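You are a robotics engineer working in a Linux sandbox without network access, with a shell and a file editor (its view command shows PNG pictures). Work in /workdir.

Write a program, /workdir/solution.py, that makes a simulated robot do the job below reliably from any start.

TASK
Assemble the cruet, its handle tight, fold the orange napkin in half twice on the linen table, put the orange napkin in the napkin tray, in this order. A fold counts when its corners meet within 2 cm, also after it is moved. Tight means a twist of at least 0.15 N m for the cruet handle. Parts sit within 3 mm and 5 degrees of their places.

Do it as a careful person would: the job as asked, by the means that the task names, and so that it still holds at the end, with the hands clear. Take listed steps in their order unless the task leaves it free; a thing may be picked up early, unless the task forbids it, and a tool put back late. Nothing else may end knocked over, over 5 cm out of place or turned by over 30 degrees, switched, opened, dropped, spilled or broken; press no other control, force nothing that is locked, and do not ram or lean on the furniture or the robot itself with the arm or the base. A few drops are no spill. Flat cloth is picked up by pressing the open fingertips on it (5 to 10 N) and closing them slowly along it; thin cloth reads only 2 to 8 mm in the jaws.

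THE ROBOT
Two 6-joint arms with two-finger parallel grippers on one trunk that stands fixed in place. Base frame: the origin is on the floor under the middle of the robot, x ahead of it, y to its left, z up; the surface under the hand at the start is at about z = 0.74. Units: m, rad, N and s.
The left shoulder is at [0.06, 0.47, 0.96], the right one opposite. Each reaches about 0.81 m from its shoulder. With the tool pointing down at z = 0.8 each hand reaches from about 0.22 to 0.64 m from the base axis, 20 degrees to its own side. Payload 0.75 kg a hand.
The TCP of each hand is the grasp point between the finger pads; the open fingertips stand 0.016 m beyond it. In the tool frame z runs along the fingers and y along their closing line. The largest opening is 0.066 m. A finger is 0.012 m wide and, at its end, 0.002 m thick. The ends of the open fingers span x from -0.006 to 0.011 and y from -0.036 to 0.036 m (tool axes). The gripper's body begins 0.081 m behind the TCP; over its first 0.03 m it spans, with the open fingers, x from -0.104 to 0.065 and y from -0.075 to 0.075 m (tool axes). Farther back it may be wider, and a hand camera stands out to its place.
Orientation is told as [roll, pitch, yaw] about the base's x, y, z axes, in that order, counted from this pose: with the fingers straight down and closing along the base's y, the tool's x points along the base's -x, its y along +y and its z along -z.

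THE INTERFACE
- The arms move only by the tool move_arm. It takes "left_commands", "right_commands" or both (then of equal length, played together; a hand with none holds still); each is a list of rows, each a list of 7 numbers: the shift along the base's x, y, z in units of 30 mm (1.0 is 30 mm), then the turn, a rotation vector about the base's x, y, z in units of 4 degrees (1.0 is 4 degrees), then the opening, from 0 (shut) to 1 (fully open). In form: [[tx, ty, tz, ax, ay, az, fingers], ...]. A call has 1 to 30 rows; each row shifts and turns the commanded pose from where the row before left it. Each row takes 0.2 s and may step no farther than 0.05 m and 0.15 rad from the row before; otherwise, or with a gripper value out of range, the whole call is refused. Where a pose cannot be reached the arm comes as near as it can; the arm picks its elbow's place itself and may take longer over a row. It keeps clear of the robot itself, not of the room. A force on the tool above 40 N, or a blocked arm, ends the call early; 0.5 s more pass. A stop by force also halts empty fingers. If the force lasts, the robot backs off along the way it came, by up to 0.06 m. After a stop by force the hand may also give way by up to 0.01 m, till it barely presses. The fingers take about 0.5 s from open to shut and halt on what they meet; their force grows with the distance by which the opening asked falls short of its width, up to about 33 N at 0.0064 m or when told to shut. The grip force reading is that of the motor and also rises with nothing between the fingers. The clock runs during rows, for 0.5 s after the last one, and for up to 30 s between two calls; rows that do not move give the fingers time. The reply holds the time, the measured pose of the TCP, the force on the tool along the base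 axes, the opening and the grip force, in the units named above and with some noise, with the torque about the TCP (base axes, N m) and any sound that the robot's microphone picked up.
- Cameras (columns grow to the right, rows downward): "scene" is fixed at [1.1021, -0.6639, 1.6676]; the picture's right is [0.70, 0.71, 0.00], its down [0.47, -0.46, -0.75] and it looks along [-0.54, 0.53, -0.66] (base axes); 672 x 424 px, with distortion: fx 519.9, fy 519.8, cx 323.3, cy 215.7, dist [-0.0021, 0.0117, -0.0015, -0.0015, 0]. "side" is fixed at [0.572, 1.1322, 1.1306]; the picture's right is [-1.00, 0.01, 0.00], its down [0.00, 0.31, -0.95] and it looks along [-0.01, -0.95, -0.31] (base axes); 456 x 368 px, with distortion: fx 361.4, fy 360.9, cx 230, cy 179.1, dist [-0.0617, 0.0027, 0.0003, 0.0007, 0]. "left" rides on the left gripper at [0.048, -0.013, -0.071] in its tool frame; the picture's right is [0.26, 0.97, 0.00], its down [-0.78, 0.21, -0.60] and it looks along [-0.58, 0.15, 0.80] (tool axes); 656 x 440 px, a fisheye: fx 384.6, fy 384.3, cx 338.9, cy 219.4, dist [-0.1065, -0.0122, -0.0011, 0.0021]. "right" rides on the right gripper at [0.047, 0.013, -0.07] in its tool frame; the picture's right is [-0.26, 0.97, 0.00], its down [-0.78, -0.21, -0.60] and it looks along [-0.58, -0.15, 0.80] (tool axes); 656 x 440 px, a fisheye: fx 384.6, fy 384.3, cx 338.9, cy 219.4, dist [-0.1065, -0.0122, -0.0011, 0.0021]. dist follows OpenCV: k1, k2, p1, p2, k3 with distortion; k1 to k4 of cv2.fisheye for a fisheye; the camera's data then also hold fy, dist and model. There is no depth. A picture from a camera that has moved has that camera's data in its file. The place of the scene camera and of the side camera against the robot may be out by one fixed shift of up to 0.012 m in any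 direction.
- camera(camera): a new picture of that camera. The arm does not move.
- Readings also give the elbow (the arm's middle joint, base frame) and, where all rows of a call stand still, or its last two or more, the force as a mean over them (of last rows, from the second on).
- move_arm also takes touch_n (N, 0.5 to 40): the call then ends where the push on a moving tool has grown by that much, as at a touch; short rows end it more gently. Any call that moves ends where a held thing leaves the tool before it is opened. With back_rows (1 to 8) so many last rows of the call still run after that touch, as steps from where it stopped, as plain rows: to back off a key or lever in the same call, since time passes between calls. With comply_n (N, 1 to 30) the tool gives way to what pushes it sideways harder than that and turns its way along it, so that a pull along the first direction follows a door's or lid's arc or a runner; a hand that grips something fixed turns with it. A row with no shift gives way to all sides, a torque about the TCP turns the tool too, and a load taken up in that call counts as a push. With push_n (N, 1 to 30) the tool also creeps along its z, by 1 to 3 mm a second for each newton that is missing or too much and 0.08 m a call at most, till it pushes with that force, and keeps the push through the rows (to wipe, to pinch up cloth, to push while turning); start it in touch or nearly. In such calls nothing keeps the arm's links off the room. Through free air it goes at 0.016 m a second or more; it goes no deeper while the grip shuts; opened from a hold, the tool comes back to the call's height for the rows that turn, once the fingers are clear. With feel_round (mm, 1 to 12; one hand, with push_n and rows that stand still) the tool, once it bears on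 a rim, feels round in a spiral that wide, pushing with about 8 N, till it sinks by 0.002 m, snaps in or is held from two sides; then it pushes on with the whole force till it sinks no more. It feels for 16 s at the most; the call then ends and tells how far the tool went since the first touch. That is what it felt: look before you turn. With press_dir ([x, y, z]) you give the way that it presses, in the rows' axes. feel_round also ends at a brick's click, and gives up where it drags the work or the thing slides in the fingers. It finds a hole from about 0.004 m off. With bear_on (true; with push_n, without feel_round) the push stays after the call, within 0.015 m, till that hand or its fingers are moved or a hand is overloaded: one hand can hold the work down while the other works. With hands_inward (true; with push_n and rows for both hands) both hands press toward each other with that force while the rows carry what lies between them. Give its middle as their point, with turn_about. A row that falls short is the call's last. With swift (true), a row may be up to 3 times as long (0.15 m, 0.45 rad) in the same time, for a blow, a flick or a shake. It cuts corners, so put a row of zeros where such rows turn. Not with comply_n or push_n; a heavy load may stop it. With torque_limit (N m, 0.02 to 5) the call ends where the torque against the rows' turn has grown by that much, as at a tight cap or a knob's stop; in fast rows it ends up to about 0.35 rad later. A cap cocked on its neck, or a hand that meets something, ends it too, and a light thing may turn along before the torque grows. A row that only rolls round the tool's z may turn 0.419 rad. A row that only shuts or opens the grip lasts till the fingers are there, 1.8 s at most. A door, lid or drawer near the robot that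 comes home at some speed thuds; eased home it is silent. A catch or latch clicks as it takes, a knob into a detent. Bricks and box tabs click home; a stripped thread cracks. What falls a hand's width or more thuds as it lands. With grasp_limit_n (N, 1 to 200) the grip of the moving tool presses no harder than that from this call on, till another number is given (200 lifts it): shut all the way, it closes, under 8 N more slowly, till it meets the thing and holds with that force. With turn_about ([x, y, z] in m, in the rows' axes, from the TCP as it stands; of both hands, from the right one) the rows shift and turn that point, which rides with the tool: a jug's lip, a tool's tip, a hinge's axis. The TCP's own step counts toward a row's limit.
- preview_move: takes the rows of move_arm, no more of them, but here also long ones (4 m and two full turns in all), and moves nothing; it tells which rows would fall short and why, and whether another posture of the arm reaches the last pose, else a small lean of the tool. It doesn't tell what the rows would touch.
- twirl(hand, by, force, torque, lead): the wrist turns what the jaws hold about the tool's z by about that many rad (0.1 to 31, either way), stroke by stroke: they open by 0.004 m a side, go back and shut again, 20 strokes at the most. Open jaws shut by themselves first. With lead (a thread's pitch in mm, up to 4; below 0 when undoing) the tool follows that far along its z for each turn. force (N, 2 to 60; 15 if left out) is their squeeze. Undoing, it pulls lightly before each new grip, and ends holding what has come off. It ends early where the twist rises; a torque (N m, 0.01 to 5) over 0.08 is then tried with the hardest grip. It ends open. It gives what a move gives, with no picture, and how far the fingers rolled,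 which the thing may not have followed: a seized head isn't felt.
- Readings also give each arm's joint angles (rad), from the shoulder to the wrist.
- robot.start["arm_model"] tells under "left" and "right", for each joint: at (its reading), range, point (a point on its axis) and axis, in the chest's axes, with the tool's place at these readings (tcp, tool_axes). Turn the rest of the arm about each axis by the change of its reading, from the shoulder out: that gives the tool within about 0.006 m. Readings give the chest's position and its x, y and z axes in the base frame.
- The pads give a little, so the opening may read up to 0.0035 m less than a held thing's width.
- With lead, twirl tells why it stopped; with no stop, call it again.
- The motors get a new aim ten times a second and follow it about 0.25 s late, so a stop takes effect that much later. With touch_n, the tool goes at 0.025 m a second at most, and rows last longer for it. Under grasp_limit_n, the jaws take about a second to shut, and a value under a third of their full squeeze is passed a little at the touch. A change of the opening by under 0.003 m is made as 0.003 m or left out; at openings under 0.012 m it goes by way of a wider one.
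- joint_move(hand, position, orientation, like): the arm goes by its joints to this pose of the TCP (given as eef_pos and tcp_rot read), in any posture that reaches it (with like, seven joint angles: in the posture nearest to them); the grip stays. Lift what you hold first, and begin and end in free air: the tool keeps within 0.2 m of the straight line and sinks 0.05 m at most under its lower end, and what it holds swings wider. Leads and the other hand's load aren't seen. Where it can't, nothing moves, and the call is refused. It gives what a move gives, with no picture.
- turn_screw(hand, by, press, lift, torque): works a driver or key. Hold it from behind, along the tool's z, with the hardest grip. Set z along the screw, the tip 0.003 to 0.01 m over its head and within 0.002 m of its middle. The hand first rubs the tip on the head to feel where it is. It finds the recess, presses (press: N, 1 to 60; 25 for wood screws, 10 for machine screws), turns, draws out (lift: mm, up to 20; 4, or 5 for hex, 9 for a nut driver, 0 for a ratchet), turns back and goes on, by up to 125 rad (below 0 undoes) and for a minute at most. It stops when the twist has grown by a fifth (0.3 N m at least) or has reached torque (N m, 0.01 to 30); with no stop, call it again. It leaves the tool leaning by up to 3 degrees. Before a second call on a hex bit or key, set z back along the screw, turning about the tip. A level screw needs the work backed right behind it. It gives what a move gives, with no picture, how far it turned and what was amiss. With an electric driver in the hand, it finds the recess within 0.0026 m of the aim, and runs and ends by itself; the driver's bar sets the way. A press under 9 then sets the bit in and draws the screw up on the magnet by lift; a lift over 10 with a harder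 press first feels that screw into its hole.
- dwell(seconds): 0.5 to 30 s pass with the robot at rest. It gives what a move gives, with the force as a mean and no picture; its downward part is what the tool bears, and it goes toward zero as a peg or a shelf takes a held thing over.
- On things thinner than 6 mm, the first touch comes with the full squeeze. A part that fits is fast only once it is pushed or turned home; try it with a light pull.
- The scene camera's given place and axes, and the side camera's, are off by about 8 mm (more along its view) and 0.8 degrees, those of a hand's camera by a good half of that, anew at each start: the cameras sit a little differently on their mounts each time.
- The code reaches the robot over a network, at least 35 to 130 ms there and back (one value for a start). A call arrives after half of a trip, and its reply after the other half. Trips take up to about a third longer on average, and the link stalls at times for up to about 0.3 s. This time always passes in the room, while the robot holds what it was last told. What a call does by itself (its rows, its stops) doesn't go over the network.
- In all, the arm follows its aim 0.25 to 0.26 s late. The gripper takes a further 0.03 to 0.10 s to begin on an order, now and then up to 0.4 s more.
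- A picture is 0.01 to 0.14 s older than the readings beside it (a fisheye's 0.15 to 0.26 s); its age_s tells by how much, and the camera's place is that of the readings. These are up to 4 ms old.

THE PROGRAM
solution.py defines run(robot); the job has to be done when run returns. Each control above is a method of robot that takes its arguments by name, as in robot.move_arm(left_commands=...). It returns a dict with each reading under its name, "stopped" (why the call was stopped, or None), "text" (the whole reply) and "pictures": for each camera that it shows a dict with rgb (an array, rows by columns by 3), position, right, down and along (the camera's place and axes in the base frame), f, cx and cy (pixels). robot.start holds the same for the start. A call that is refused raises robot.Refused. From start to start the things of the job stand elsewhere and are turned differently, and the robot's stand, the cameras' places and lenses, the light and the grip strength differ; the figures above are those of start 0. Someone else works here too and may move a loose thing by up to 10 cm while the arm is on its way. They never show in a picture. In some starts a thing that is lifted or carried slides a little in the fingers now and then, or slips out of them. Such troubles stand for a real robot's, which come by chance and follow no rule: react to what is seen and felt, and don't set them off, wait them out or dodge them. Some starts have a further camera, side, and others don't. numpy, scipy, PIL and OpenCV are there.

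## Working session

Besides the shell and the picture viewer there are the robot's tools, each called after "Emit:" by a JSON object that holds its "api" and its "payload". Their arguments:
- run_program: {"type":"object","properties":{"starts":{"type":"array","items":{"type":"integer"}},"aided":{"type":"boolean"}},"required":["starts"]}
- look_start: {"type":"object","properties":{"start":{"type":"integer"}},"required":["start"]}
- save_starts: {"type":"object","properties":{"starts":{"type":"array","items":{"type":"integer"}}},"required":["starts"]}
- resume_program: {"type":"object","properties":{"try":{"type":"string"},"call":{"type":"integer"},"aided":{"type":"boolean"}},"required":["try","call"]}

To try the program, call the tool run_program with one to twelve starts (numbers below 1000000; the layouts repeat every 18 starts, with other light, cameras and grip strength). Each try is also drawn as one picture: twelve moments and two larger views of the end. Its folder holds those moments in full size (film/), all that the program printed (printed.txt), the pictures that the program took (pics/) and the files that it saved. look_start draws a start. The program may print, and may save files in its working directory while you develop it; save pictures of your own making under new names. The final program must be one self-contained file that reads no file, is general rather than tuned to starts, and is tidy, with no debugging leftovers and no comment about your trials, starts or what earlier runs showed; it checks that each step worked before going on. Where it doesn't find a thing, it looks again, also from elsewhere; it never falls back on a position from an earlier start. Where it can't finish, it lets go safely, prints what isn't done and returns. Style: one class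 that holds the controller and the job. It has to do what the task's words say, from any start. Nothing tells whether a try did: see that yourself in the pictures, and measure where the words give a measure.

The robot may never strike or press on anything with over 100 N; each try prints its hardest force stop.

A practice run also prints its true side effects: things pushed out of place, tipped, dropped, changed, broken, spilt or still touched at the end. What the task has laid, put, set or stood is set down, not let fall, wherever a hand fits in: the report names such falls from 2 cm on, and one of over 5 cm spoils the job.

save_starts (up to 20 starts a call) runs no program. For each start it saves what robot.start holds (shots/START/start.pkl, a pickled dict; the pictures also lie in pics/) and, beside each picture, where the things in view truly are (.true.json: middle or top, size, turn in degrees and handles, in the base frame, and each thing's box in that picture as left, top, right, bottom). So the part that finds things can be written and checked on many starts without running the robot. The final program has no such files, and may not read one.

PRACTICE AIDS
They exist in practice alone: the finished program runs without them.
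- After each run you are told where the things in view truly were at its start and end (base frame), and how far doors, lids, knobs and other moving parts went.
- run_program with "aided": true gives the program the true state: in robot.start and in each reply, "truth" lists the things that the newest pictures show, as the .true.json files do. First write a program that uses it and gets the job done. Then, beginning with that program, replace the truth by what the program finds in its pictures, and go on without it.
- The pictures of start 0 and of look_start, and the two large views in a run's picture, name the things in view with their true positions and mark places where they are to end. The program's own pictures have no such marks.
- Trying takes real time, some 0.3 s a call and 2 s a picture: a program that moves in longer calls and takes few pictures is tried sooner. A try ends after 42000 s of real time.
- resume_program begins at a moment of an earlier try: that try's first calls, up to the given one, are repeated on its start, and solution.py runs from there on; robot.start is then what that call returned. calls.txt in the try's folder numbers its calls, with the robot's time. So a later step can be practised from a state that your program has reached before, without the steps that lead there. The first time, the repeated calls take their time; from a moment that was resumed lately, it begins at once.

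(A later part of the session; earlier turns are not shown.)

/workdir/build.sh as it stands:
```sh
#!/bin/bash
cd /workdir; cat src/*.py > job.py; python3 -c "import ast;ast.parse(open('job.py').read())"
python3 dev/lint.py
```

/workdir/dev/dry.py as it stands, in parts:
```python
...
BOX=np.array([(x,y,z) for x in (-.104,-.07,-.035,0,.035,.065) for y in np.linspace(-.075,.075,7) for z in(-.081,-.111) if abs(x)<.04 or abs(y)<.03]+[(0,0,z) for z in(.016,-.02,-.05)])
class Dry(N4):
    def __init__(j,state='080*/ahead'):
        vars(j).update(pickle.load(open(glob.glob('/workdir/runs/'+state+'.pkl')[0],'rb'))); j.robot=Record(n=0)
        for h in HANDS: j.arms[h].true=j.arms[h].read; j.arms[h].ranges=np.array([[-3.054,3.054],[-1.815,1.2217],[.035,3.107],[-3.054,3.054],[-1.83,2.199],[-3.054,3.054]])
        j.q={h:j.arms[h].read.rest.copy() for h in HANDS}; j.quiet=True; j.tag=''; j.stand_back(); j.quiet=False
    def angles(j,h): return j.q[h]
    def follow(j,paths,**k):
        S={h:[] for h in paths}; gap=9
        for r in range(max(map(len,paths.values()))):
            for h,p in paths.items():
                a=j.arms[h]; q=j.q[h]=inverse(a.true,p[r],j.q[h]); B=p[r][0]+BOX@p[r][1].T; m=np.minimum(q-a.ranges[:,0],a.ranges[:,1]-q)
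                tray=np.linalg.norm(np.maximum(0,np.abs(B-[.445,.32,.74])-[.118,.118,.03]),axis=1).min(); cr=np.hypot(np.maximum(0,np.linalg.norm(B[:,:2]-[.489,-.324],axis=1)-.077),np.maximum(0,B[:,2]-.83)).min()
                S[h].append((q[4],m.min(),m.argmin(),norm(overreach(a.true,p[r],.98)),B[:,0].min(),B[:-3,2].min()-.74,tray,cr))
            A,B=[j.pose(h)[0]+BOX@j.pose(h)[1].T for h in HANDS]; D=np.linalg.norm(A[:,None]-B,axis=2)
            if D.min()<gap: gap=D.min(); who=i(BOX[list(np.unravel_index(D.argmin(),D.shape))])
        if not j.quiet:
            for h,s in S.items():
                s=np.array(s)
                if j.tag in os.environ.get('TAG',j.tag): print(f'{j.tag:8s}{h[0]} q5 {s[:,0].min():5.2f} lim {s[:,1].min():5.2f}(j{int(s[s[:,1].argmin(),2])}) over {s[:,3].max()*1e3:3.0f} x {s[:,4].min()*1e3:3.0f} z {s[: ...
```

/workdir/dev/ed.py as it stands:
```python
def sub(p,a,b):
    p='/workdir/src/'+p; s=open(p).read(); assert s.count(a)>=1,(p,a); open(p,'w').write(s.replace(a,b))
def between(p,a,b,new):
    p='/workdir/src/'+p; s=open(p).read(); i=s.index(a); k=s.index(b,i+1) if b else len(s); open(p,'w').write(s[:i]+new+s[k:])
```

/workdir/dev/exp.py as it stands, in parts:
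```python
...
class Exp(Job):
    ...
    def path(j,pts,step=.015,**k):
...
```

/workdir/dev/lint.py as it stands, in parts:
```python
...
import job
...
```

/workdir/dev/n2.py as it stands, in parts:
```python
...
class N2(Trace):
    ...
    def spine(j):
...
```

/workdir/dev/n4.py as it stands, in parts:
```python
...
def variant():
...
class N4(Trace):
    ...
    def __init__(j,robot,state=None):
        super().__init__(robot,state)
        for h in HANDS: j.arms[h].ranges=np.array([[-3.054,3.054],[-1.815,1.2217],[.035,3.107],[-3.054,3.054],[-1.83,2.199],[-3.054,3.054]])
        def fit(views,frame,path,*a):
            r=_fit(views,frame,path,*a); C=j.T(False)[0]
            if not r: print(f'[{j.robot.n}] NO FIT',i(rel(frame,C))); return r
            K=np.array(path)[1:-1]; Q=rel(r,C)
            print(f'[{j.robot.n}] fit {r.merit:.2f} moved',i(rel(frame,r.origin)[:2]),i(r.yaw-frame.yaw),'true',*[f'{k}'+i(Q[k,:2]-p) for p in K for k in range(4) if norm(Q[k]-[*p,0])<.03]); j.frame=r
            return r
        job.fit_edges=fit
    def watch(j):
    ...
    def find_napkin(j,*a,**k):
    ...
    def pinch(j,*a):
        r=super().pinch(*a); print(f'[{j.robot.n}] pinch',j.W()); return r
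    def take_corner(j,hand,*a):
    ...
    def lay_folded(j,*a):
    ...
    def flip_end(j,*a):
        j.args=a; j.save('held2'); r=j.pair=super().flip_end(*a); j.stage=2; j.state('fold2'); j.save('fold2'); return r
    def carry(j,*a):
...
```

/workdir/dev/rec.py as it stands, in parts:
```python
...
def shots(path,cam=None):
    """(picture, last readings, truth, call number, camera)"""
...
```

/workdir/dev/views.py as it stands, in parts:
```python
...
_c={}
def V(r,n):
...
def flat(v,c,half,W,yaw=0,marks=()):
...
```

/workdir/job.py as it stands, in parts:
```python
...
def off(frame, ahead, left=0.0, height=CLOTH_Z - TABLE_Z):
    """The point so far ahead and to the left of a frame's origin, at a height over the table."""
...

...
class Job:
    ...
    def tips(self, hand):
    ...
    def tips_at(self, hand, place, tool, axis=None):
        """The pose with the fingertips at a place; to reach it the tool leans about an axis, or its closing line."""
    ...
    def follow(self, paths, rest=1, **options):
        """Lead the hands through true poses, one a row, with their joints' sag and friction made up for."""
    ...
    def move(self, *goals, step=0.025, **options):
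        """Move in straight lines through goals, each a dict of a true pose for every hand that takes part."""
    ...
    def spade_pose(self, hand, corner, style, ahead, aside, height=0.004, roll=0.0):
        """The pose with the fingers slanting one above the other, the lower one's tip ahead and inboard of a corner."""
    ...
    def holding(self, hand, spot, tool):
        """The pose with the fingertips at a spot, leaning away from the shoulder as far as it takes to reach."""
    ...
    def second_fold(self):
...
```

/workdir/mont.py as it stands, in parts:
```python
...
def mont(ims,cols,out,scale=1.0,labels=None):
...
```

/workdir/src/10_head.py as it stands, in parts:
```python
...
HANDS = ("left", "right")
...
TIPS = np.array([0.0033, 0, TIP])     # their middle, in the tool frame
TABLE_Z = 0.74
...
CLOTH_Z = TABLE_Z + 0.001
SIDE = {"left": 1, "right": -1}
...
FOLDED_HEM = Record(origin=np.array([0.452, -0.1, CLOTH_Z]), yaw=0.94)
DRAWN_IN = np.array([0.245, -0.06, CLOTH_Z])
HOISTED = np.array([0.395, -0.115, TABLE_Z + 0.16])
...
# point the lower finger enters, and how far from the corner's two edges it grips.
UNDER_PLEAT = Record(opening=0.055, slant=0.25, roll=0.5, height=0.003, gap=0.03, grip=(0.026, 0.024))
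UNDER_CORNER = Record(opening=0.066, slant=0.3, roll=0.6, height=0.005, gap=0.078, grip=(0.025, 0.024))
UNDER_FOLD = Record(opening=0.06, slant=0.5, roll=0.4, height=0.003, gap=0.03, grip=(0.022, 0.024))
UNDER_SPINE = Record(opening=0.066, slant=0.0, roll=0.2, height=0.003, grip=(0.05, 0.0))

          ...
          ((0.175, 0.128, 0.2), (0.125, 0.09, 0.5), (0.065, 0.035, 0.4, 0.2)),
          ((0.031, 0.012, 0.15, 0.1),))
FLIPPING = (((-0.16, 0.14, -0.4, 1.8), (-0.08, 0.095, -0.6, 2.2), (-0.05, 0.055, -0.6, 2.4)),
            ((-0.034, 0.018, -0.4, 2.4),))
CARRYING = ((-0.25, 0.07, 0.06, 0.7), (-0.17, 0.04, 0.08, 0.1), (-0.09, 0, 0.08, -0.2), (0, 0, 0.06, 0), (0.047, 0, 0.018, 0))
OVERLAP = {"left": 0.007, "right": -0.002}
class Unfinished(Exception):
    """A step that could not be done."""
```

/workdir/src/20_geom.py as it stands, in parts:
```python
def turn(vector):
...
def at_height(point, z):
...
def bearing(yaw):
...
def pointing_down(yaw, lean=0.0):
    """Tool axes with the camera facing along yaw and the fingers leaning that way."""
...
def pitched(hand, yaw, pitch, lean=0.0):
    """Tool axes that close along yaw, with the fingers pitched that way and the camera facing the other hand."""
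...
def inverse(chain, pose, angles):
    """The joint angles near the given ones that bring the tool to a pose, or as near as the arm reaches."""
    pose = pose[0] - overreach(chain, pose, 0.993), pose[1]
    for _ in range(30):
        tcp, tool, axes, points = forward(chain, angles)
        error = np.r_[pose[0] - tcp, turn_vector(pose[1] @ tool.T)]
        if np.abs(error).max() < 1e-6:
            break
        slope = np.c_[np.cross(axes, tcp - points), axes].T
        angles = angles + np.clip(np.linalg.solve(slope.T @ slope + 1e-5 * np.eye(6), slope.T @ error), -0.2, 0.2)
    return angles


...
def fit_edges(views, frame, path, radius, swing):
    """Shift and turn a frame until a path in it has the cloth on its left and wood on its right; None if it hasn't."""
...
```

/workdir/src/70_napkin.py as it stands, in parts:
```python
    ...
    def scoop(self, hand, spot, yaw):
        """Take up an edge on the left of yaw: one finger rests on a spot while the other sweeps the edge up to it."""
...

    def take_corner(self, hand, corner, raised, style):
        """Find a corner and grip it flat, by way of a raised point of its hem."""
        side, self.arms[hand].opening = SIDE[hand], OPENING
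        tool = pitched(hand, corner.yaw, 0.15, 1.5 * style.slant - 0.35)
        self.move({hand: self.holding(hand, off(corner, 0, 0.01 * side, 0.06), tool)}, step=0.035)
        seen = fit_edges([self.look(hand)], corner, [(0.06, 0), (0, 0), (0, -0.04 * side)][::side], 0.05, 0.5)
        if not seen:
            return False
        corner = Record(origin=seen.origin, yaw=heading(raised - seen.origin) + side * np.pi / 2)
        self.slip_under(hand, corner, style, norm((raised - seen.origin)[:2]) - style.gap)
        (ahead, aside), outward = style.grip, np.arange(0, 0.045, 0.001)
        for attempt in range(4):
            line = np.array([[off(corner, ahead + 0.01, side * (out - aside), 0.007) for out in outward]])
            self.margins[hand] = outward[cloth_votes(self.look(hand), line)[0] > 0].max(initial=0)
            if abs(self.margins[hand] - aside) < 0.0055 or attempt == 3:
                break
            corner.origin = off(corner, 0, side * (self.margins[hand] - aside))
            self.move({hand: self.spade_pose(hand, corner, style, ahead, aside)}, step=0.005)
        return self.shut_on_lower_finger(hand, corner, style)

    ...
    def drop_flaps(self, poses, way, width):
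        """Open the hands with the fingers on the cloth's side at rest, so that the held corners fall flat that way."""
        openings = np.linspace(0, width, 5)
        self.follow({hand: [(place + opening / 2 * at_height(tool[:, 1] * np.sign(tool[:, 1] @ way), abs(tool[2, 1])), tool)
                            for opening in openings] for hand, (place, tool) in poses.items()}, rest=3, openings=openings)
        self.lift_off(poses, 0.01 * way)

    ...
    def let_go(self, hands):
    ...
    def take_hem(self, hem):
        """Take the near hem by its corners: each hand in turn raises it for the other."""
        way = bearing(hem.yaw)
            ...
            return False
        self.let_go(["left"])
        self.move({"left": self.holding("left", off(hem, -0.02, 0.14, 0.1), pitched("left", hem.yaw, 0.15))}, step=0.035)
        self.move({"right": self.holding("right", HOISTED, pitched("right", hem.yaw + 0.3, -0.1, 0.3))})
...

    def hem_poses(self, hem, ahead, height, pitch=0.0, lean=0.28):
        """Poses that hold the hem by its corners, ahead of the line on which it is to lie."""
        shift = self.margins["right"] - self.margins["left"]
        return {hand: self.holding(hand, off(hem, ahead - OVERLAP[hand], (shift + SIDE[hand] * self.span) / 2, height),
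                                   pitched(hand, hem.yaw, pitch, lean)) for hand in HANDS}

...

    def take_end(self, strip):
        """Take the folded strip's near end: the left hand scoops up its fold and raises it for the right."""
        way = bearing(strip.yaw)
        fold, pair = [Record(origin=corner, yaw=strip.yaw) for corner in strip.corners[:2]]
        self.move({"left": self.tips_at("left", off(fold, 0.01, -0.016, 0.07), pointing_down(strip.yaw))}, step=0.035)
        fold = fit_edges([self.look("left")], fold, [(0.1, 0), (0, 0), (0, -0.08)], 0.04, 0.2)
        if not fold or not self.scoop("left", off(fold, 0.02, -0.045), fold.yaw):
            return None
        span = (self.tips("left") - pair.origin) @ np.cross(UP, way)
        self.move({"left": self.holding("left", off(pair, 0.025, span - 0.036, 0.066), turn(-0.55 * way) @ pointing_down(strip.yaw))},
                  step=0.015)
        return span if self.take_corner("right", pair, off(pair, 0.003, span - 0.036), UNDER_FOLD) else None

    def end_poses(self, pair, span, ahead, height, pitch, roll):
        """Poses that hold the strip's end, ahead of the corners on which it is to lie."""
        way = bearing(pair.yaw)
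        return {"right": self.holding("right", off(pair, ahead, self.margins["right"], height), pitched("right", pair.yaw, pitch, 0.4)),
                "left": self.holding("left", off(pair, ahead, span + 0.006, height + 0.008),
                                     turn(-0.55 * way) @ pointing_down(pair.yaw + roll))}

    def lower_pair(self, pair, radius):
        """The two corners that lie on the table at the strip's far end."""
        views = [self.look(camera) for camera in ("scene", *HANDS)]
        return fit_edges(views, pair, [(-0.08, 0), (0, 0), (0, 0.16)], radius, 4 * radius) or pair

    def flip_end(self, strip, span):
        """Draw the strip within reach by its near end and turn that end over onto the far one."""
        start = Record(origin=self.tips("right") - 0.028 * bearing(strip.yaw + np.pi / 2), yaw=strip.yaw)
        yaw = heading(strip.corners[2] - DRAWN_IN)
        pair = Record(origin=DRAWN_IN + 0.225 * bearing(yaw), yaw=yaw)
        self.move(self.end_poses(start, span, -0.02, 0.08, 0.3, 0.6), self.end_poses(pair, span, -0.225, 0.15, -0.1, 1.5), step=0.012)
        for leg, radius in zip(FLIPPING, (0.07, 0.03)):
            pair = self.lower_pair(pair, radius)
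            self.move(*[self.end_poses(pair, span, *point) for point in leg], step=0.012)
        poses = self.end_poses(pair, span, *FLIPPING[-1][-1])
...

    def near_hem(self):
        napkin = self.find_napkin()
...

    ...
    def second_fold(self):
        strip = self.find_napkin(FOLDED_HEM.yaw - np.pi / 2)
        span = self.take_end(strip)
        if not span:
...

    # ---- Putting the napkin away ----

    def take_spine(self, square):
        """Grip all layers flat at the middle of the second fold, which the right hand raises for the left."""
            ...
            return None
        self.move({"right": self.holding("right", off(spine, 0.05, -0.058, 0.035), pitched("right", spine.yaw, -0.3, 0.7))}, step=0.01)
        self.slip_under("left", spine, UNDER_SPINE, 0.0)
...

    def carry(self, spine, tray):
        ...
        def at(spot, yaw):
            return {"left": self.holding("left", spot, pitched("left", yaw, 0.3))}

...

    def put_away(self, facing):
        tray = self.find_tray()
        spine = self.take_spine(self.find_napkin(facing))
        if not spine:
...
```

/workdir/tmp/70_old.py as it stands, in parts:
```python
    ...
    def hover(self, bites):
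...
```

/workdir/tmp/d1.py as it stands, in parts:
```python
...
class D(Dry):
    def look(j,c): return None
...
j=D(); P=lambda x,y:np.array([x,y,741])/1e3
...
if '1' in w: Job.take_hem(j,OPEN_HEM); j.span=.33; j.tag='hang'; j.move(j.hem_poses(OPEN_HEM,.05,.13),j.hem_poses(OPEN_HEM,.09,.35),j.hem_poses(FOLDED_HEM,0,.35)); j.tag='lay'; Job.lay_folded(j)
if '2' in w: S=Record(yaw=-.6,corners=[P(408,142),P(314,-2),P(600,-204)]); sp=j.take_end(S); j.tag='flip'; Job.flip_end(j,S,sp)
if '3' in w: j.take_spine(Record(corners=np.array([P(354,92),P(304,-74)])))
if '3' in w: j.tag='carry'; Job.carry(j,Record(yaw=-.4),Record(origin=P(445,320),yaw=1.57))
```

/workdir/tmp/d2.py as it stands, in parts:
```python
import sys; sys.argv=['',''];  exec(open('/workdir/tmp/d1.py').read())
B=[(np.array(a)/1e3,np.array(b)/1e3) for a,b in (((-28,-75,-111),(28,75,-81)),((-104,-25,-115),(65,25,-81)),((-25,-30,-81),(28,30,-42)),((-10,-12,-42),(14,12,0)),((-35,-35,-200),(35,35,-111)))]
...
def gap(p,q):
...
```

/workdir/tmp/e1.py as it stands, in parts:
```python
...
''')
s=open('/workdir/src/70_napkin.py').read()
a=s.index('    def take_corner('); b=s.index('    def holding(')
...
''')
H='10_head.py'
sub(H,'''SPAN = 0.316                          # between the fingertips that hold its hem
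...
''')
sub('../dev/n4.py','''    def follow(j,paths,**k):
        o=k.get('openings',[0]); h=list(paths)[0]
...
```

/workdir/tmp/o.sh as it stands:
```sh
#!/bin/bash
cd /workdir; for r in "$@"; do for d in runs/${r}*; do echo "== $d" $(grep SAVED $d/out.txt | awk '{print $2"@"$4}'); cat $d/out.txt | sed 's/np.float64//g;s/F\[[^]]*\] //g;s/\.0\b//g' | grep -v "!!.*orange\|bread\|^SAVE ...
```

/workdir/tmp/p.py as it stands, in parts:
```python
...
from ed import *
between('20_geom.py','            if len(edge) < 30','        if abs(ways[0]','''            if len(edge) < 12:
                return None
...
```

```bash
cd /workdir && python3 tmp/zz.py 4 330 103:139:430,-10,0:150 103:148:410,-10,20:130 103:152:410,-10,20:130 103:158:410,-10,20:130; python3 - <<'E'
import sys,glob; sys.path[:0]=['/workdir','/workdir/dev']
from rec import *
for s in shots(glob.glob('runs/103*')[0]):
    if s['n'] in(139,148,158): print(s['n'],[np.round(np.array(t['own_corners'])[:,:2]*1e3).astype(int).tolist() for t in s['truth'] if 'own_corners' in t])
E
cat > tmp/d3.py <<'E'
exec(open('/workdir/tmp/d2.py').read().split("if __name__")[0])
S=Record(origin=P(353,21),yaw=-.45)
for sl,roll in((0,.2),(-.35,0),(-.35,.2),(-.35,-.2)):
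  st=Record(opening=.066,slant=sl)
  L=[j.spade_pose('left',S,st,a,0,.003,r) for a,r in((-.02,roll),(.018,roll),(.05,0))]; L.append((L[-1][0]-.033*L[-1][1][:,1],L[-1][1]))
  print(sl,roll,[i([min(gap(l,j.holding('right',off(S,.056,-.058,.03),pitched('right',S.yaw,p,le))) for l in L) for p in(-.6,-.3,0,.3)]) for le in(.5,.7,.9)])
E
python3 tmp/d3.py
```

```text
139 [[[478, -134], [469, -127], [469, -130], [466, -135]]]
148 [[[495, -133], [479, -128], [478, -131], [482, -137]]]
158 [[[493, -132], [478, -127], [477, -131], [480, -136]]]
0 0.2 ['[27,2,-15,-15]', '[25,3,-7,-12]', '[26,8,7,-9]']
-0.35 0 ['[-1,-15,-16,-19]', '[-1,-14,-16,-17]', '[0,-5,-13,-15]']
-0.35 0.2 ['[-1,-15,-16,-19]', '[-1,-14,-16,-16]', '[0,-5,-13,-15]']
-0.35 -0.2 ['[-1,-15,-16,-19]', '[-1,-14,-16,-16]', '[0,-11,-15,-15]']
```

View /workdir/tmp/m.png

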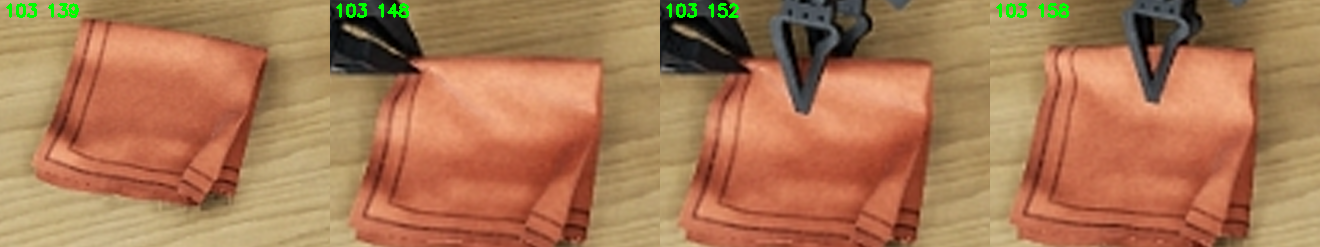

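```bash
cd /workdir && cp src/70_napkin.py tmp/70_scoopflip.py && python3 - <<'E'
import sys; sys.path[:0]=['/workdir/dev']
from ed import *
F='70_napkin.py'; H='10_head.py'
between(F,'        self.let_go(["left"])\n        self.move({"left": self.holding("left", off(hem','    def hem_poses','''        return self.take_left_corner(Record(origin=off(hem, -0.02, 0.13), yaw=hem.yaw + 0.1), UNDER_CORNER)

    def take_left_corner(self, corner, style):
        """The left hand lets go, and the right hand raises its corner so that the left can take the other."""
        self.let_go(["left"])
        self.move({"left": self.holding("left", off(corner, 0, 0.03, 0.1), pitched("left", corner.yaw, 0.15))}, step=0.035)
        self.move({"right": self.holding("right", style.top, pitched("right", *style.hoist))})
        return self.take_corner("left", corner, style.top, style)

''')
sub(F,'off(hem, ahead - OVERLAP[hand], (shift','off(hem, ahead, (shift')
between(F,'    def take_end(','    def near_hem','''    def take_end(self, strip):
        """Take the folded strip's near end by its corners, beginning with a scoop of its fold."""
        def raising(end):
            return self.holding("left", off(end, 0.025, aside, 0.066), turn(-0.55 * bearing(end.yaw)) @ pointing_down(end.yaw))

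        fold, pair = [Record(origin=corner, yaw=strip.yaw) for corner in strip.corners[:2]]
        self.move({"left": self.tips_at("left", off(fold, 0.01, -0.016, 0.07), pointing_down(strip.yaw))}, step=0.035)
        fold = fit_edges([self.look("left")], fold, [(0.1, 0), (0, 0), (0, -0.08)], 0.04, 0.2)
        if not fold or not self.scoop("left", off(fold, 0.02, -0.045), fold.yaw):
            return False
        aside = (self.tips("left") - pair.origin) @ bearing(strip.yaw + np.pi / 2) - 0.036
        self.move({"left": raising(pair)}, step=0.015)
        if not self.take_corner("right", pair, off(pair, 0.003, aside), UNDER_FOLD):
            return False
        self.move({"right": self.holding("right", off(NEAR_END, 0.022, 0.01, 0.04), pitched("right", NEAR_END.yaw, 0.3, 0.5)),
                   "left": raising(NEAR_END)}, step=0.012)
        return self.take_left_corner(Record(origin=off(NEAR_END, 0, 0.13), yaw=NEAR_END.yaw), UNDER_PAIR)

    def far_end(self, end, radius):
        """The strip's end that lies on the table, found by its two free corners."""
        half = (self.span + sum(self.margins.values())) / 2
        views, pair = [self.look(camera) for camera in ("scene", *HANDS)], Record(origin=off(end, 0, -half), yaw=end.yaw)
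        pair = fit_edges(views, pair, [(-0.08, 0), (0, 0), (0, 0.16)], radius, 4 * radius) or pair
        return Record(origin=off(pair, 0, half), yaw=pair.yaw)

    def flip_end(self):
        """Draw the strip within reach by its near end and turn that end over onto the far one."""
        end, self.span = FAR_END, 0.168 - sum(self.margins.values())
        for leg, radius in zip(FLIPPING, (0.0, 0.07, 0.03)):
            end = self.far_end(end, radius) if radius else end
            self.move(*[self.hem_poses(end, *point, 0.48) for point in leg], step=0.012)
        self.drop_flaps(self.hem_poses(end, *FLIPPING[-1][-1], 0.48), bearing(end.yaw), 0.04)

''')
between(F,'        span = self.take_end(strip)','    # ---- Putting','''        if not self.take_end(strip):
            raise Unfinished("the folded napkin's end could not be taken up")
        self.flip_end()

''')
sub(F,'pitched("left", yaw, 0.3))}','pitched("left", yaw, 0))}')
sub(F,'def put_away(self, facing):','def put_away(self):'); sub(F,'self.take_spine(self.find_napkin(facing))','self.take_spine(self.find_napkin(FAR_END.yaw))')
sub(F,'0.05, -0.058, 0.035), pitched("right", spine.yaw, -0.3, 0.7)','0.046, -0.058, 0.03), pitched("right", spine.yaw, -0.45, 0.6)')
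between(H,'DRAWN_IN','\n# Ways','''NEAR_END = Record(origin=np.array([0.3, -0.11, CLOTH_Z]), yaw=-0.3)
FAR_END = Record(origin=np.array([0.495, -0.045, CLOTH_Z]), yaw=-0.22)
''')
sub(H,'gap=0.078, grip=(0.025, 0.024))','gap=0.078, grip=(0.025, 0.024),\n                      top=np.array([0.395, -0.115, TABLE_Z + 0.16]), hoist=(0.3, -0.1, 0.3))')
sub(H,'UNDER_SPINE =','''UNDER_PAIR = Record(opening=0.06, slant=-0.1, roll=0.3, height=0.003, gap=0.04, grip=(0.024, 0.024),
                    top=np.array([0.325, -0.11, TABLE_Z + 0.09]), hoist=(-0.3, -0.3, 0.6))
UNDER_SPINE =''')
between(H,'FLIPPING','CARRYING','''FLIPPING = (((-0.2, 0.09, 0.2), (-0.225, 0.15, -0.1)),
            ((-0.16, 0.14, -0.4), (-0.08, 0.085, -0.5), (-0.05, 0.05, -0.4)),
            ((-0.032, 0.016, -0.2),))
''')
between(H,'OVERLAP','\n\nclass','')
sub(H,'((0.031, 0.012, 0.15, 0.1),)','((0.029, 0.012, 0.15, 0.1),)')
sub('../dev/n4.py','r=j.pair=super()','r=super()')
s=open('/workdir/dev/dry.py').read()
a=s.index("            A,B=[j.pose"); b=s.index("        if not j.quiet")
s=s[:a]+"            gap=min(gap,boxgap(*map(j.pose,HANDS))); who=''\n"+s[b:]
s=s.replace('class Dry',''.join(open('/workdir/tmp/d2.py').readlines()[1:7]).replace('B=[','BB=[').replace(' in B',' in BB').replace('def gap','def boxgap')+'class Dry').replace("B[:,0].min()","min(B[:,0].min(),(p[r][0]-.185*p[r][1][:,2])[0])").replace("if j.tag in os.environ.get('TAG',j.tag)","if (j.tag or '-') in os.environ.get('TAG',j.tag or '-')")
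open('/workdir/dev/dry.py','w').write(s)
s=open('/workdir/tmp/d1.py').read().replace("job.fit_edges=","job.cloth_votes=lambda v,l:(np.arange(45)<25)[None]\njob.fit_edges=").replace("Job.flip_end(j,S,sp)","Job.flip_end(j)").replace("yaw=-.6,corners=[P(408,142),P(314,-2)","yaw=-.57,corners=[P(395,125),P(303,-15)").replace("P(354,92),P(304,-74)","P(350,78),P(312,-92)").replace('yaw=-.4','yaw=-.22')
open('/workdir/tmp/d1.py','w').write(s)
E
./build.sh; TAG="lay drop" python3 tmp/d1.py 1 | grep ' r '; python3 tmp/d1.py 23
```

```text
lay     r q5  0.78 lim  0.23(j1) over   0 x 451 z 188 tray 332 cruet 150 gap 151 [ 0.5  0.8 -2.4] 
lay     r q5  0.65 lim  0.09(j1) over   0 x 509 z  85 tray 301 cruet  38 gap 157 [ 0.4  1.1 -2.3] 
lay     r q5  1.14 lim  0.07(j1) over   0 x 496 z  87 tray 326 cruet  21 gap 134 [ 0.2  1.2 -2.1] 
drop    r q5  1.15 lim  0.07(j1) over   0 x 485 z  91 tray 326 cruet   8 gap 134 [ 0.2  1.1 -2.2] 
drop    r q5  1.11 lim  0.23(j1) over   0 x 479 z 100 tray 351 cruet  10 gap 134 [ 0.2  1.3 -2.1] 
        l q5  1.10 lim  0.57(j1) over   0 x 236 z 167 tray 101 cruet 285 gap 210 [0.  1.1 0.3] 
pinch   l q5  0.99 lim  0.42(j1) over   0 x 324 z 102 tray  82 cruet 251 gap 210 [0.1 1.  0.2] 
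tent    l q5  0.98 lim  0.44(j1) over   0 x 326 z 104 tray  84 cruet 254 gap 211 [ 0.6  1.  -0.2] 
look    r q5  0.53 lim  0.71(j1) over   0 x 180 z 121 tray 219 cruet 185 gap  23 [-0.4  0.5  0.5] 
slip    r q5  0.57 lim  0.36(j1) over   0 x 180 z  35 tray 122 cruet 214 gap  16 [-1.1  0.8  0.7] 
slip    r q5  0.71 lim  0.35(j1) over   0 x 205 z  35 tray 116 cruet 231 gap  20 [-1.   1.   0.4] 
        r q5  0.13 lim  0.38(j1) over   0 x 191 z  28 tray 132 cruet 120 gap  17 [-1.4  0.1  1.1] 
        l q5  0.85 lim  0.45(j1) over   0 x 299 z 109 tray  94 cruet 222 gap  17 [0.6 0.8 0.2] 
        l q5  0.86 lim  0.46(j1) over   0 x 299 z 114 tray 145 cruet 224 gap  21 [0.5 1.  0.3] 
        l q5  1.04 lim  0.54(j1) over   0 x 247 z 185 tray 177 cruet 237 gap   5 [-0.1  1.  -0.8] 
        r q5  0.07 lim  0.85(j1) over   0 x 209 z  96 tray 294 cruet  82 gap   3 [ 1.1  0.6 -1.3] 
look    l q5  1.15 lim  0.15(j1) over   0 x 229 z  90 tray 177 cruet 190 gap  -2 [-0.4  1.7 -0.6] 
slip    l q5  0.81 lim  0.21(j1) over   0 x 188 z  36 tray 192 cruet 188 gap  -3 [-1.   0.8  0.5] 
slip    l q5  0.79 lim  0.26(j1) over   0 x 196 z  36 tray 162 cruet 169 gap -10 [-1.   0.9  0.3] 
flip    l q5  0.34 lim  0.36(j1) over   0 x 210 z  35 tray 120 cruet 206 gap   6 [ 0.6  0.9 -1.2] 
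flip    r q5  0.29 lim  0.88(j1) over   0 x 177 z 128 tray 269 cruet  91 gap   6 [ 0.4  0.6 -0.6] 
flip    l q5  0.99 lim  0.09(j1) over   0 x 244 z  90 tray 104 cruet 237 gap  19 [ 0.6  1.4 -1.2] 
flip    r q5  0.67 lim  0.45(j1) over   0 x 195 z  87 tray 287 cruet  44 gap  19 [ 0.7  1.  -1.1] 
flip    l q5  1.31 lim  0.03(j1) over   0 x 422 z  67 tray  92 cruet 218 gap  21 [ 0.5  1.3 -1.2] 
flip    r q5  0.79 lim  0.44(j1) over   0 x 377 z  67 tray 279 cruet  33 gap  21 [ 0.7  0.8 -1.2] 
drop    l q5  1.31 lim -0.06(j1) over  17 x 425 z  67 tray  92 cruet 217 gap  21 [ 0.5  1.4 -1.2] 
drop    r q5  0.79 lim  0.41(j1) over   0 x 377 z  67 tray 279 cruet  28 gap  21 [ 0.7  0.8 -1.2] 
drop    l q5  1.20 lim  0.01(j1) over   1 x 437 z  71 tray  89 cruet 228 gap  29 [ 0.6  1.3 -1.3] 
drop    r q5  0.86 lim  0.40(j1) over   0 x 401 z  74 tray 287 cruet  27 gap  29 [ 0.6  1.  -1. ] 
pinch   r q5  0.93 lim  0.47(j1) over   0 x 248 z 102 tray 180 cruet  81 gap  16 [-0.1  0.9 -0.3] 
tent    r q5  0.74 lim  0.50(j1) over   0 x 276 z  53 tray 192 cruet  62 gap  68 [ 1.1  0.8 -1.4] 
slip    l q5  0.40 lim  0.33(j1) over   0 x 189 z  40 tray 136 cruet 244 gap  32 [-1.3  0.6  0.6] 
slip    l q5  0.56 lim  0.35(j1) over   0 x 197 z  40 tray 136 cruet 185 gap   8 [-1.1  0.7  0.2] 
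        r q5  0.83 lim  0.54(j1) over   0 x 306 z  58 tray 273 cruet  62 gap  27 [ 0.9  0.9 -1.2] 
        r q5  0.81 lim  0.78(j1) over   0 x 215 z 146 tray 300 cruet  91 gap  40 [0.  1.3 0.8] 
carry   l q5  0.01 lim -0.10(j3) over   0 x 238 z -33 tray   0 cruet 152 gap 147 [-3.1  1.2  0.3] 
drop    l q5  1.17 lim -0.17(j3) over   0 x 272 z -33 tray   0 cruet 578 gap 542 [-3.2  1.2  0.3] 
drop    l q5  1.37 lim -0.27(j3) over   0 x 255 z -134 tray   0 cruet 595 gap 564 [-3.3  2.4  0.1] 
```

```bash
cd /workdir && python3 - <<'E'
import sys; sys.path[:0]=['/workdir/dev']
from ed import *
F='70_napkin.py'; H='10_head.py'
sub('20_geom.py','''        angles = angles + np.clip(np.linalg.solve(slope.T @ slope + 1e-5 * np.eye(6), slope.T @ error), -0.2, 0.2)
''','''        step = np.linalg.solve(slope.T @ slope + 1e-5 * np.eye(6), slope.T @ error)
        angles = angles + step / max(1.0, np.abs(step).max() / 0.3)
''')
sub(F,'''        tool = pitched(hand, corner.yaw, 0.15, 1.5 * style.slant - 0.35)
        self.move({hand: self.holding(hand, off(corner, 0, 0.01 * side, 0.06), tool)}, step=0.035)
''','''        self.hover(hand, corner, style, 0.06)
''')
sub(F,'''    def take_corner(''','''    def hover(self, hand, corner, style, height):
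        spot = off(corner, 0, SIDE[hand] * (height - 0.05), height)
        self.move({hand: self.holding(hand, spot, pitched(hand, corner.yaw, 0.15, style.lean))}, step=0.035)

    def take_corner(''')
sub(F,'''        self.move({"left": self.holding("left", off(corner, 0, 0.03, 0.1), pitched("left", corner.yaw, 0.15))}, step=0.035)
''','''        self.hover("left", corner, style, 0.1)
''')
sub(F,'''        self.move({"right": self.holding("right", off(NEAR_END, 0.022, 0.01, 0.04), pitched("right", NEAR_END.yaw, 0.3, 0.5)),
                   "left": raising(NEAR_END)}, step=0.012)
''','''        self.move(*[{"right": self.holding("right", off(end, 0.022, 0.01, 0.04), pitched("right", end.yaw, -0.2, 0.5)),
                     "left": raising(end)} for end in (pair, NEAR_END)], step=0.012)
''')
sub(F,'''        self.follow({hand: [(place + opening / 2 * at_height(tool[:, 1] * np.sign(tool[:, 1] @ way), abs(tool[2, 1])), tool)
                            for opening in openings] for hand, (place, tool) in poses.items()}, rest=3, openings=openings)
''','''        paths = {}
        for hand, (place, tool) in poses.items():
            aside = at_height(tool[:, 1] * np.sign(tool[:, 1] @ way), abs(tool[2, 1]))
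            paths[hand] = [self.holding(hand, place + tool @ TIPS + opening / 2 * aside, tool) for opening in openings]
        self.follow(paths, rest=3, openings=openings)
''')
sub(H,'UNDER_PLEAT = Record(','UNDER_PLEAT = Record(lean=0.0, '); sub(H,'UNDER_CORNER = Record(','UNDER_CORNER = Record(lean=0.0, '); sub(H,'UNDER_FOLD = Record(','UNDER_FOLD = Record(lean=0.4, '); sub(H,'UNDER_PAIR = Record(','UNDER_PAIR = Record(lean=0.35, ')
sub(H,'hoist=(-0.3, -0.3, 0.6)','hoist=(-0.3, -0.55, 0.6)'); sub(H,'[0.325, -0.11, TABLE_Z + 0.09]','[0.325, -0.11, TABLE_Z + 0.07]'); sub(H,'yaw=-0.22','yaw=-0.3')
sub(H,'slant=-0.1, roll=0.3','slant=0.05, roll=0.3')
E
sed -i 's/P(350,78),P(312,-92)/P(364,88),P(312,-82)/;s/yaw=-.22/yaw=-.3/' tmp/d1.py; ./build.sh; python3 tmp/d1.py 23 | sed -n '7,16p;21p;27,40p'
```

```text
        r q5  0.34 lim  0.36(j1) over   0 x 193 z  31 tray 122 cruet  76 gap   7 [ 1.   0.5 -1.3] 
        l q5  0.85 lim  0.45(j1) over   0 x 299 z 109 tray  91 cruet 222 gap   7 [0.6 0.8 0.2] 
        l q5  0.86 lim  0.46(j1) over   0 x 299 z 114 tray 145 cruet 224 gap  21 [0.5 1.  0.3] 
        l q5  0.71 lim  0.58(j1) over   0 x 266 z 165 tray 142 cruet 253 gap  34 [ 0.3  0.7 -1.3] 
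        r q5  0.59 lim  0.72(j1) over   0 x 251 z  84 tray 308 cruet  50 gap  80 [ 1.1  0.9 -1.4] 
look    l q5  0.65 lim  0.63(j1) over   0 x 254 z 125 tray 125 cruet 267 gap  78 [ 0.3  0.6 -1.2] 
slip    l q5  0.45 lim  0.35(j1) over   0 x 186 z  36 tray 132 cruet 212 gap  29 [-1.1  0.7  0.5] 
slip    l q5  0.64 lim  0.31(j1) over   0 x 194 z  36 tray 152 cruet 181 gap   7 [-1.1  0.8  0.3] 
flip    l q5  0.31 lim  0.41(j1) over   0 x 212 z  34 tray 109 cruet 222 gap  10 [ 0.6  1.  -1.3] 
flip    r q5  0.31 lim  0.75(j1) over   0 x 172 z  93 tray 253 cruet  62 gap  10 [ 0.3  0.6 -0.4] 
drop    l q5  1.20 lim  0.03(j1) over   0 x 426 z  65 tray  86 cruet 226 gap  27 [ 0.6  1.2 -1.4] 
slip    l q5  0.30 lim  0.33(j1) over   0 x 197 z  40 tray 122 cruet 252 gap  39 [-1.5  0.5  0.7] 
slip    l q5  0.48 lim  0.38(j1) over   0 x 204 z  40 tray 121 cruet 194 gap   8 [-1.1  0.6  0.2] 
        r q5  0.77 lim  0.55(j1) over   0 x 303 z  58 tray 266 cruet  66 gap  27 [ 1.   0.9 -1.1] 
        r q5  0.76 lim  0.79(j1) over   0 x 203 z 147 tray 293 cruet  96 gap  40 [0.  1.3 0.8] 
carry   l q5  0.60 lim  0.16(j1) over   0 x 244 z  37 tray   0 cruet 159 gap 146 [-0.   0.7 -2.9] 
drop    l q5  0.72 lim  0.13(j5) over   0 x 338 z 115 tray   0 cruet 540 gap 499 [-0.   0.7 -2.9] 
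drop    l q5  0.73 lim  0.10(j5) over   0 x 338 z 120 tray   0 cruet 570 gap 506 [-0.   0.9 -3. ] 
```

```bash
cd /workdir && sed -i 's/opening=0.066, slant=0.0, roll=0.2/opening=0.066, slant=0.0, roll=0.1/' src/10_head.py && ./build.sh && echo 0 > tmp/variant && cat > solution.py <<'E'
import sys; sys.path[:0]=['/workdir/dev']
from n4 import *
def run(robot):
    v=variant(); j=N4(robot,['102_start7*/hang','102_start1*/hang'][v])
    try: j.lay_folded(); j.second_fold(); j.put_away()
    except Unfinished as e: print(e)
E
```

```text
(no output)
```

Emit:
{"api": "resume_program", "payload": {"try": "102_start7", "call": 82, "aided": true}}

```text
start 7: the program ran to its end; ended at 261 s after 90 calls; force stops 1, the hardest at 49 N; side effects: none; picture: runs/104_start7/film.png
truly, at the start (base frame, m): salt pot middle [0.355, -0.272, 0.775], turned -90.0 degrees; pepper pot middle [0.355, -0.342, 0.775], turned -90.0 degrees; oregano pot middle [0.433, -0.45, 0.775], turned -90.0 degrees; mustard pot middle [0.352, -0.418, 0.775], turned -90.0 degrees; cruet column middle [0.5, -0.45, 0.771], turned -90.0 degrees; cruet handle middle [0.55, -0.42, 0.764], turned -90.0 degrees; orange napkin middle [0.495, 0.005, 0.741], its own corners [[0.323, 0.189, 0.741], [0.314, -0.167, 0.741], [0.665, -0.175, 0.741], [0.675, 0.172, 0.741]], 98% lying open; linen table top [0.545, -0.02, 0.74], turned -90.0 degrees; napkin tray top [0.445, 0.32, 0.745], turned -90.0 degrees; cruet stand middle [0.489, -0.324, 0.783], turned -90.0 degrees; cruet tray middle [0.445, -0.36, 0.746], turned -90.0 degrees; napkin tray middle [0.445, 0.32, 0.755], turned -90.0 degrees
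truly, at the end (base frame, m): salt pot middle [0.355, -0.272, 0.775], turned -90.0 degrees; pepper pot middle [0.355, -0.342, 0.775], turned -90.0 degrees; oregano pot middle [0.433, -0.45, 0.775], turned -90.0 degrees; mustard pot middle [0.352, -0.418, 0.775], turned -90.0 degrees; cruet column middle [0.5, -0.45, 0.771], turned -90.0 degrees; cruet handle middle [0.55, -0.42, 0.764], turned -90.0 degrees; orange napkin middle [0.465, 0.326, 0.756], its own corners [[0.433, 0.209, 0.752], [0.428, 0.234, 0.746], [0.43, 0.228, 0.746], [0.411, 0.215, 0.746]], 23% lying open; linen table top [0.545, -0.02, 0.74], turned -90.0 degrees; napkin tray top [0.445, 0.32, 0.745], turned -90.0 degrees; napkin tray middle [0.445, 0.32, 0.755], turned -90.0 degrees; cruet tray middle [0.445, -0.36, 0.746], turned -90.0 degrees; cruet stand middle [0.489, -0.324, 0.783], turned -90.0 degrees
```

Emit:
{"api": "resume_program", "payload": {"try": "102_start1", "call": 77, "aided": true}}

```text
start 1: the program ran to its end; ended at 280 s after 89 calls; force stops 0; side effects: none; picture: runs/105_start1/film.png
truly, at the start (base frame, m): salt pot middle [0.355, -0.272, 0.775], turned -90.0 degrees; pepper pot middle [0.355, -0.342, 0.775], turned -90.0 degrees; oregano pot middle [0.433, -0.45, 0.775], turned -90.0 degrees; mustard pot middle [0.352, -0.418, 0.775], turned -90.0 degrees; cruet column middle [0.5, -0.45, 0.771], turned -90.0 degrees; cruet handle middle [0.55, -0.42, 0.764], turned -90.0 degrees; orange napkin middle [0.421, -0.033, 0.741], its own corners [[0.259, 0.16, 0.741], [0.232, -0.195, 0.741], [0.582, -0.221, 0.741], [0.609, 0.124, 0.741]], 98% lying open; linen table top [0.545, -0.02, 0.74], turned -90.0 degrees; napkin tray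 top [0.445, 0.32, 0.745], turned -90.0 degrees; cruet tray middle [0.445, -0.36, 0.746], turned -90.0 degrees; cruet stand middle [0.489, -0.324, 0.783], turned -90.0 degrees; napkin tray middle [0.445, 0.32, 0.755], turned -90.0 degrees
truly, at the end (base frame, m): salt pot middle [0.355, -0.272, 0.775], turned -90.0 degrees; pepper pot middle [0.355, -0.342, 0.775], turned -90.0 degrees; oregano pot middle [0.433, -0.45, 0.775], turned -90.0 degrees; mustard pot middle [0.352, -0.418, 0.775], turned -90.0 degrees; cruet column middle [0.5, -0.45, 0.771], turned -90.0 degrees; cruet handle middle [0.55, -0.42, 0.764], turned -90.0 degrees; orange napkin middle [0.452, 0.338, 0.749], its own corners [[0.4, 0.209, 0.762], [0.386, 0.278, 0.746], [0.391, 0.275, 0.746], [0.395, 0.212, 0.749]], 29% lying open; linen table top [0.545, -0.02, 0.74], turned -90.0 degrees; napkin tray top [0.445, 0.32, 0.745], turned -90.0 degrees; napkin tray middle [0.445, 0.32, 0.755], turned -90.0 degrees; cruet tray middle [0.445, -0.36, 0.746], turned -90.0 degrees; cruet stand middle [0.489, -0.324, 0.783], turned -90.0 degrees
```

```bash
cd /workdir && tmp/o.sh 104 105
```

```text
== runs/104_start7 fold1@95 held2@132 fold2@145 held3@164
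[86] fit 0.31 moved [11,0] 8 true 3[0,1] 2[-1,3]
[90] fit 0.61 moved [-1,1] 0 true 3[0,0] 2[0,2]
[92] drop w[15,15] l 0[16,-3,-29] at[29,157,13] r 1[18,3,-30] at[31,-153,12]
[95] ## fold1 0-3[5,-1] 1-2[1,3] z [2,2,1,1] gap 5 top 11
[99] found [[398,138],[310,-4],[602,-196],[702,-50]] size [366,182] yaw -0.59 fill 0.96 err [4,2]
[101] fit 1.02 moved [-2,6] 20 true
[106] pinch w[84,399]
[109] fit 1.18 moved [0,-18] 100 true 0[1,7] 3[1,2]
[114] margin 20 moved 14 tip [23,24,5] 0[9,16,27] 3[20,1,21]
[115] corner True w[80,19] r 0[-2,-1,-29] 3[18,1,-23]
[123] fit 0.57 moved [45,23] 275 true
[130] margin 25 moved -21 tip [24,-24,6]
[131] corner True w[23,19] l 
[136] fit 1.53 moved [-73,24] -42 true 1[-8,-1] 2[-2,0]
[140] fit 1.13 moved [-11,1] -60 true 1[-8,-1] 2[-1,-1]
[142] drop w[19,19] l  at[-30,145,17] r 0[-3,1,-28] 3[16,2,-23] at[-33,19,15]
[145] ## fold2 3-2[-12,-13] 0-2[5,-4] 1-2[-6,-1] z [6,1,1,1] gap 20 top 49
[148] tray 0.82 [443,321,770] 91 ('[445,320,755]', -90)
[152] found [[350,126],[268,22],[402,-78],[504,34]] size [182,203] yaw -0.76 fill 0.8 err [6]
[156] pinch w[395,72]
[159] margin 25 moved -63 tip [50,0,3]
[164] ## held3 3-2[-12,-20] 0-2[10,-6] 1-2[-6,-1] z [4,1,1,1] gap 26 top 43
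  ** [166] stopped in row 12 (left hand): the force on the tool passed its limit at 49 N (the readings are from after the
[167] drop w[72,600] l  at[-119,402,47]
  ** [168] OOR: row 5 (row 5: the arm can't take that pose from this posture;  left OOR: row 5 (row 5: the arm can't take that pose from this posture;
  ** [170] OOR: row 4 (row 4: joint 6 at its end (1 is at the shoulder); short left OOR: row 4 (row 4: joint 6 at its end (1 is at the shoulder); shor
[172] ## tray 3-2[13,-19] 0-2[19,3] 1-2[-6,-2] z [12,6,6,6] gap 26 top 61
[0.445, 0.32, 0.755] [[-32,-106,-24],[112,-66,-24],[47,97,-10],[-74,43,-18]]
== runs/105_start1 fold1@90 held2@125 fold2@138 held3@158
[81] fit 0.48 moved [10,-4] 15 true 3[3,-2] 2[0,-2]
[85] fit 0.59 moved [-1,1] -7 true 3[4,-4] 2[0,-3]
[87] drop w[17,17] l 0[8,3,-30] at[31,159,13] r 1[22,4,-33] at[29,-152,11]
[90] ## fold1 0-3[1,-1] 1-2[-6,5] z [3,1,1,1] gap 7 top 14
[94] found [[412,144],[314,0],[596,-200],[714,-78]] size [382,191] yaw -0.63 fill 0.89 err [4,6]
[96] fit 1.01 moved [-1,1] 20 true
[101] pinch w[34,394]
[104] fit 1.02 moved [-7,-1] -25 true 0[5,0] 3[7,0]
[109] margin 24 moved 7 tip [23,24,7] 0[19,-2,28] 3[21,-4,23]
[110] corner True w[34,20] r 0[20,0,-30] 3[20,0,-25]
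[118] fit 0.47 moved [45,22] 250 true
[123] margin 29 moved -16 tip [24,-25,7]
[124] corner True w[20,20] l 
[129] fit 0.91 moved [-84,32] 14 true 1[-14,-5] 2[-7,-2]
[133] fit 0.82 moved [-21,3] -120 true 1[-9,-5] 2[-2,-2]
[135] drop w[20,20] l  at[-32,141,15] r 0[19,-5,-33] 3[18,-3,-31] at[-33,22,16]
[138] ## fold2 3-2[17,-21] 0-2[17,-23] 1-2[-6,-3] z [1,1,1,5] gap 31 top 41
[141] tray 0.72 [437,319,770] 91 ('[445,320,755]', -90)
[145] found [[338,136],[264,8],[384,-86],[466,60]] size [173,197] yaw -0.46 fill 0.84 err [2]
[150] pinch w[398,85]
[153] margin 29 moved -75 tip [49,0,4]
[158] ## held3 3-2[22,-24] 0-2[25,-24] 1-2[-6,-5] z [1,1,1,1] gap 36 top 44
[161] drop w[34,598] l  at[-116,414,19]
[166] ## tray 3-2[63,4] 0-2[66,9] 1-2[-3,-5] z [22,6,6,9] gap 72 top 35
[0.445, 0.32, 0.755] [[-37,-110,-8],[113,-82,-9],[83,112,-24],[-88,84,-11]]
```

```bash
cd /workdir; python3 - <<'E'
import sys,glob; sys.path[:0]=['/workdir','/workdir/dev']
from rec import *
for d in sorted(glob.glob('runs/10[45]*')):
    print(d,' '.join(f"{s['n']}{s['cam'][0]}" for s in shots(d) if s['n']>108))
E
python3 tmp/zz.py 4 330 105:111:450,-30,20:230 105:125:450,-50,20:230 105:127:400,-30,50:230 105:131:400,-30,20:200 105:135:400,-10,20:170 105:143:390,0,0:150 105:158:390,0,0:150 105:161:445,300,0:170
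```

```text
runs/104_start7 109r 112r 114r 116s 123l 126l 128l 130l 132s 134s 135l 136r 138s 139l 140r 142s 145s 147s 148l 150s 151l 152r 164s 167s 171l 172s
runs/105_start1 109r 111s 118l 121l 123l 125s 127s 128l 129r 131s 132l 133r 135s 138s 140s 141l 143s 144l 145r 158s 161s 165l 166s
```

View /workdir/tmp/m.png

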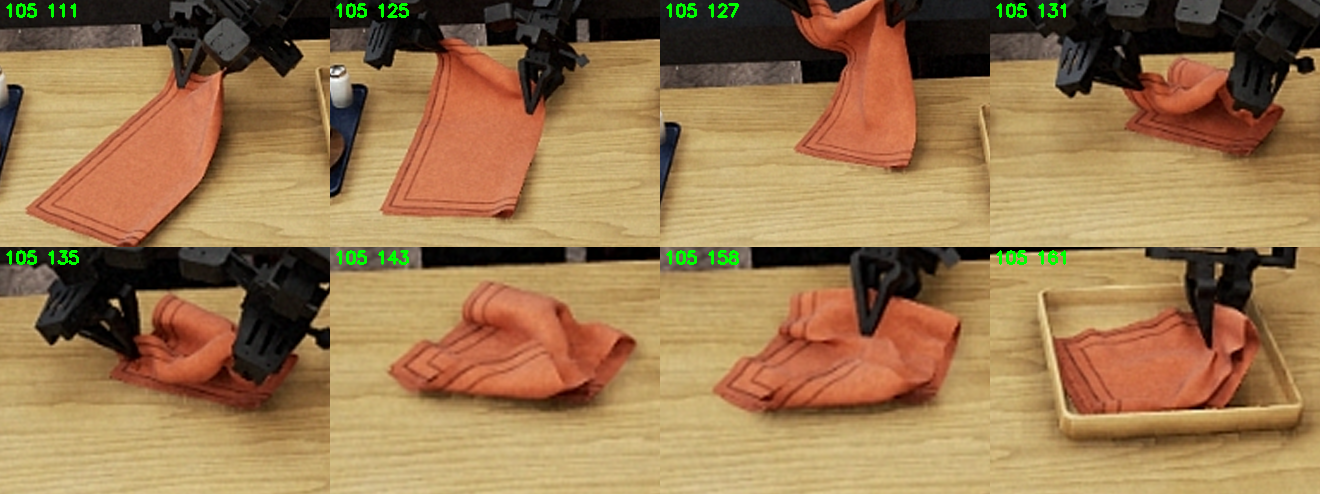

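```bash
cd /workdir && cat > tmp/v1.py <<'E'
import sys; sys.path[:0]=['/workdir/dev']
from views import *
ims=[];L=[]
for r,n in(('105',118),('104',123)):
    j,v,C=V(r,n); c=off(NEAR_END,0,.13)
    ims+=[cv2.resize(v.rgb[...,::-1].astype(np.uint8),(330,330)),flat(v,c,.11,330,0,[c])]; L+=[f'{r} {n}','']
mont(ims,4,'tmp/m.png',1,L)
E
python3 tmp/v1.py
```

```text
(no output)
```

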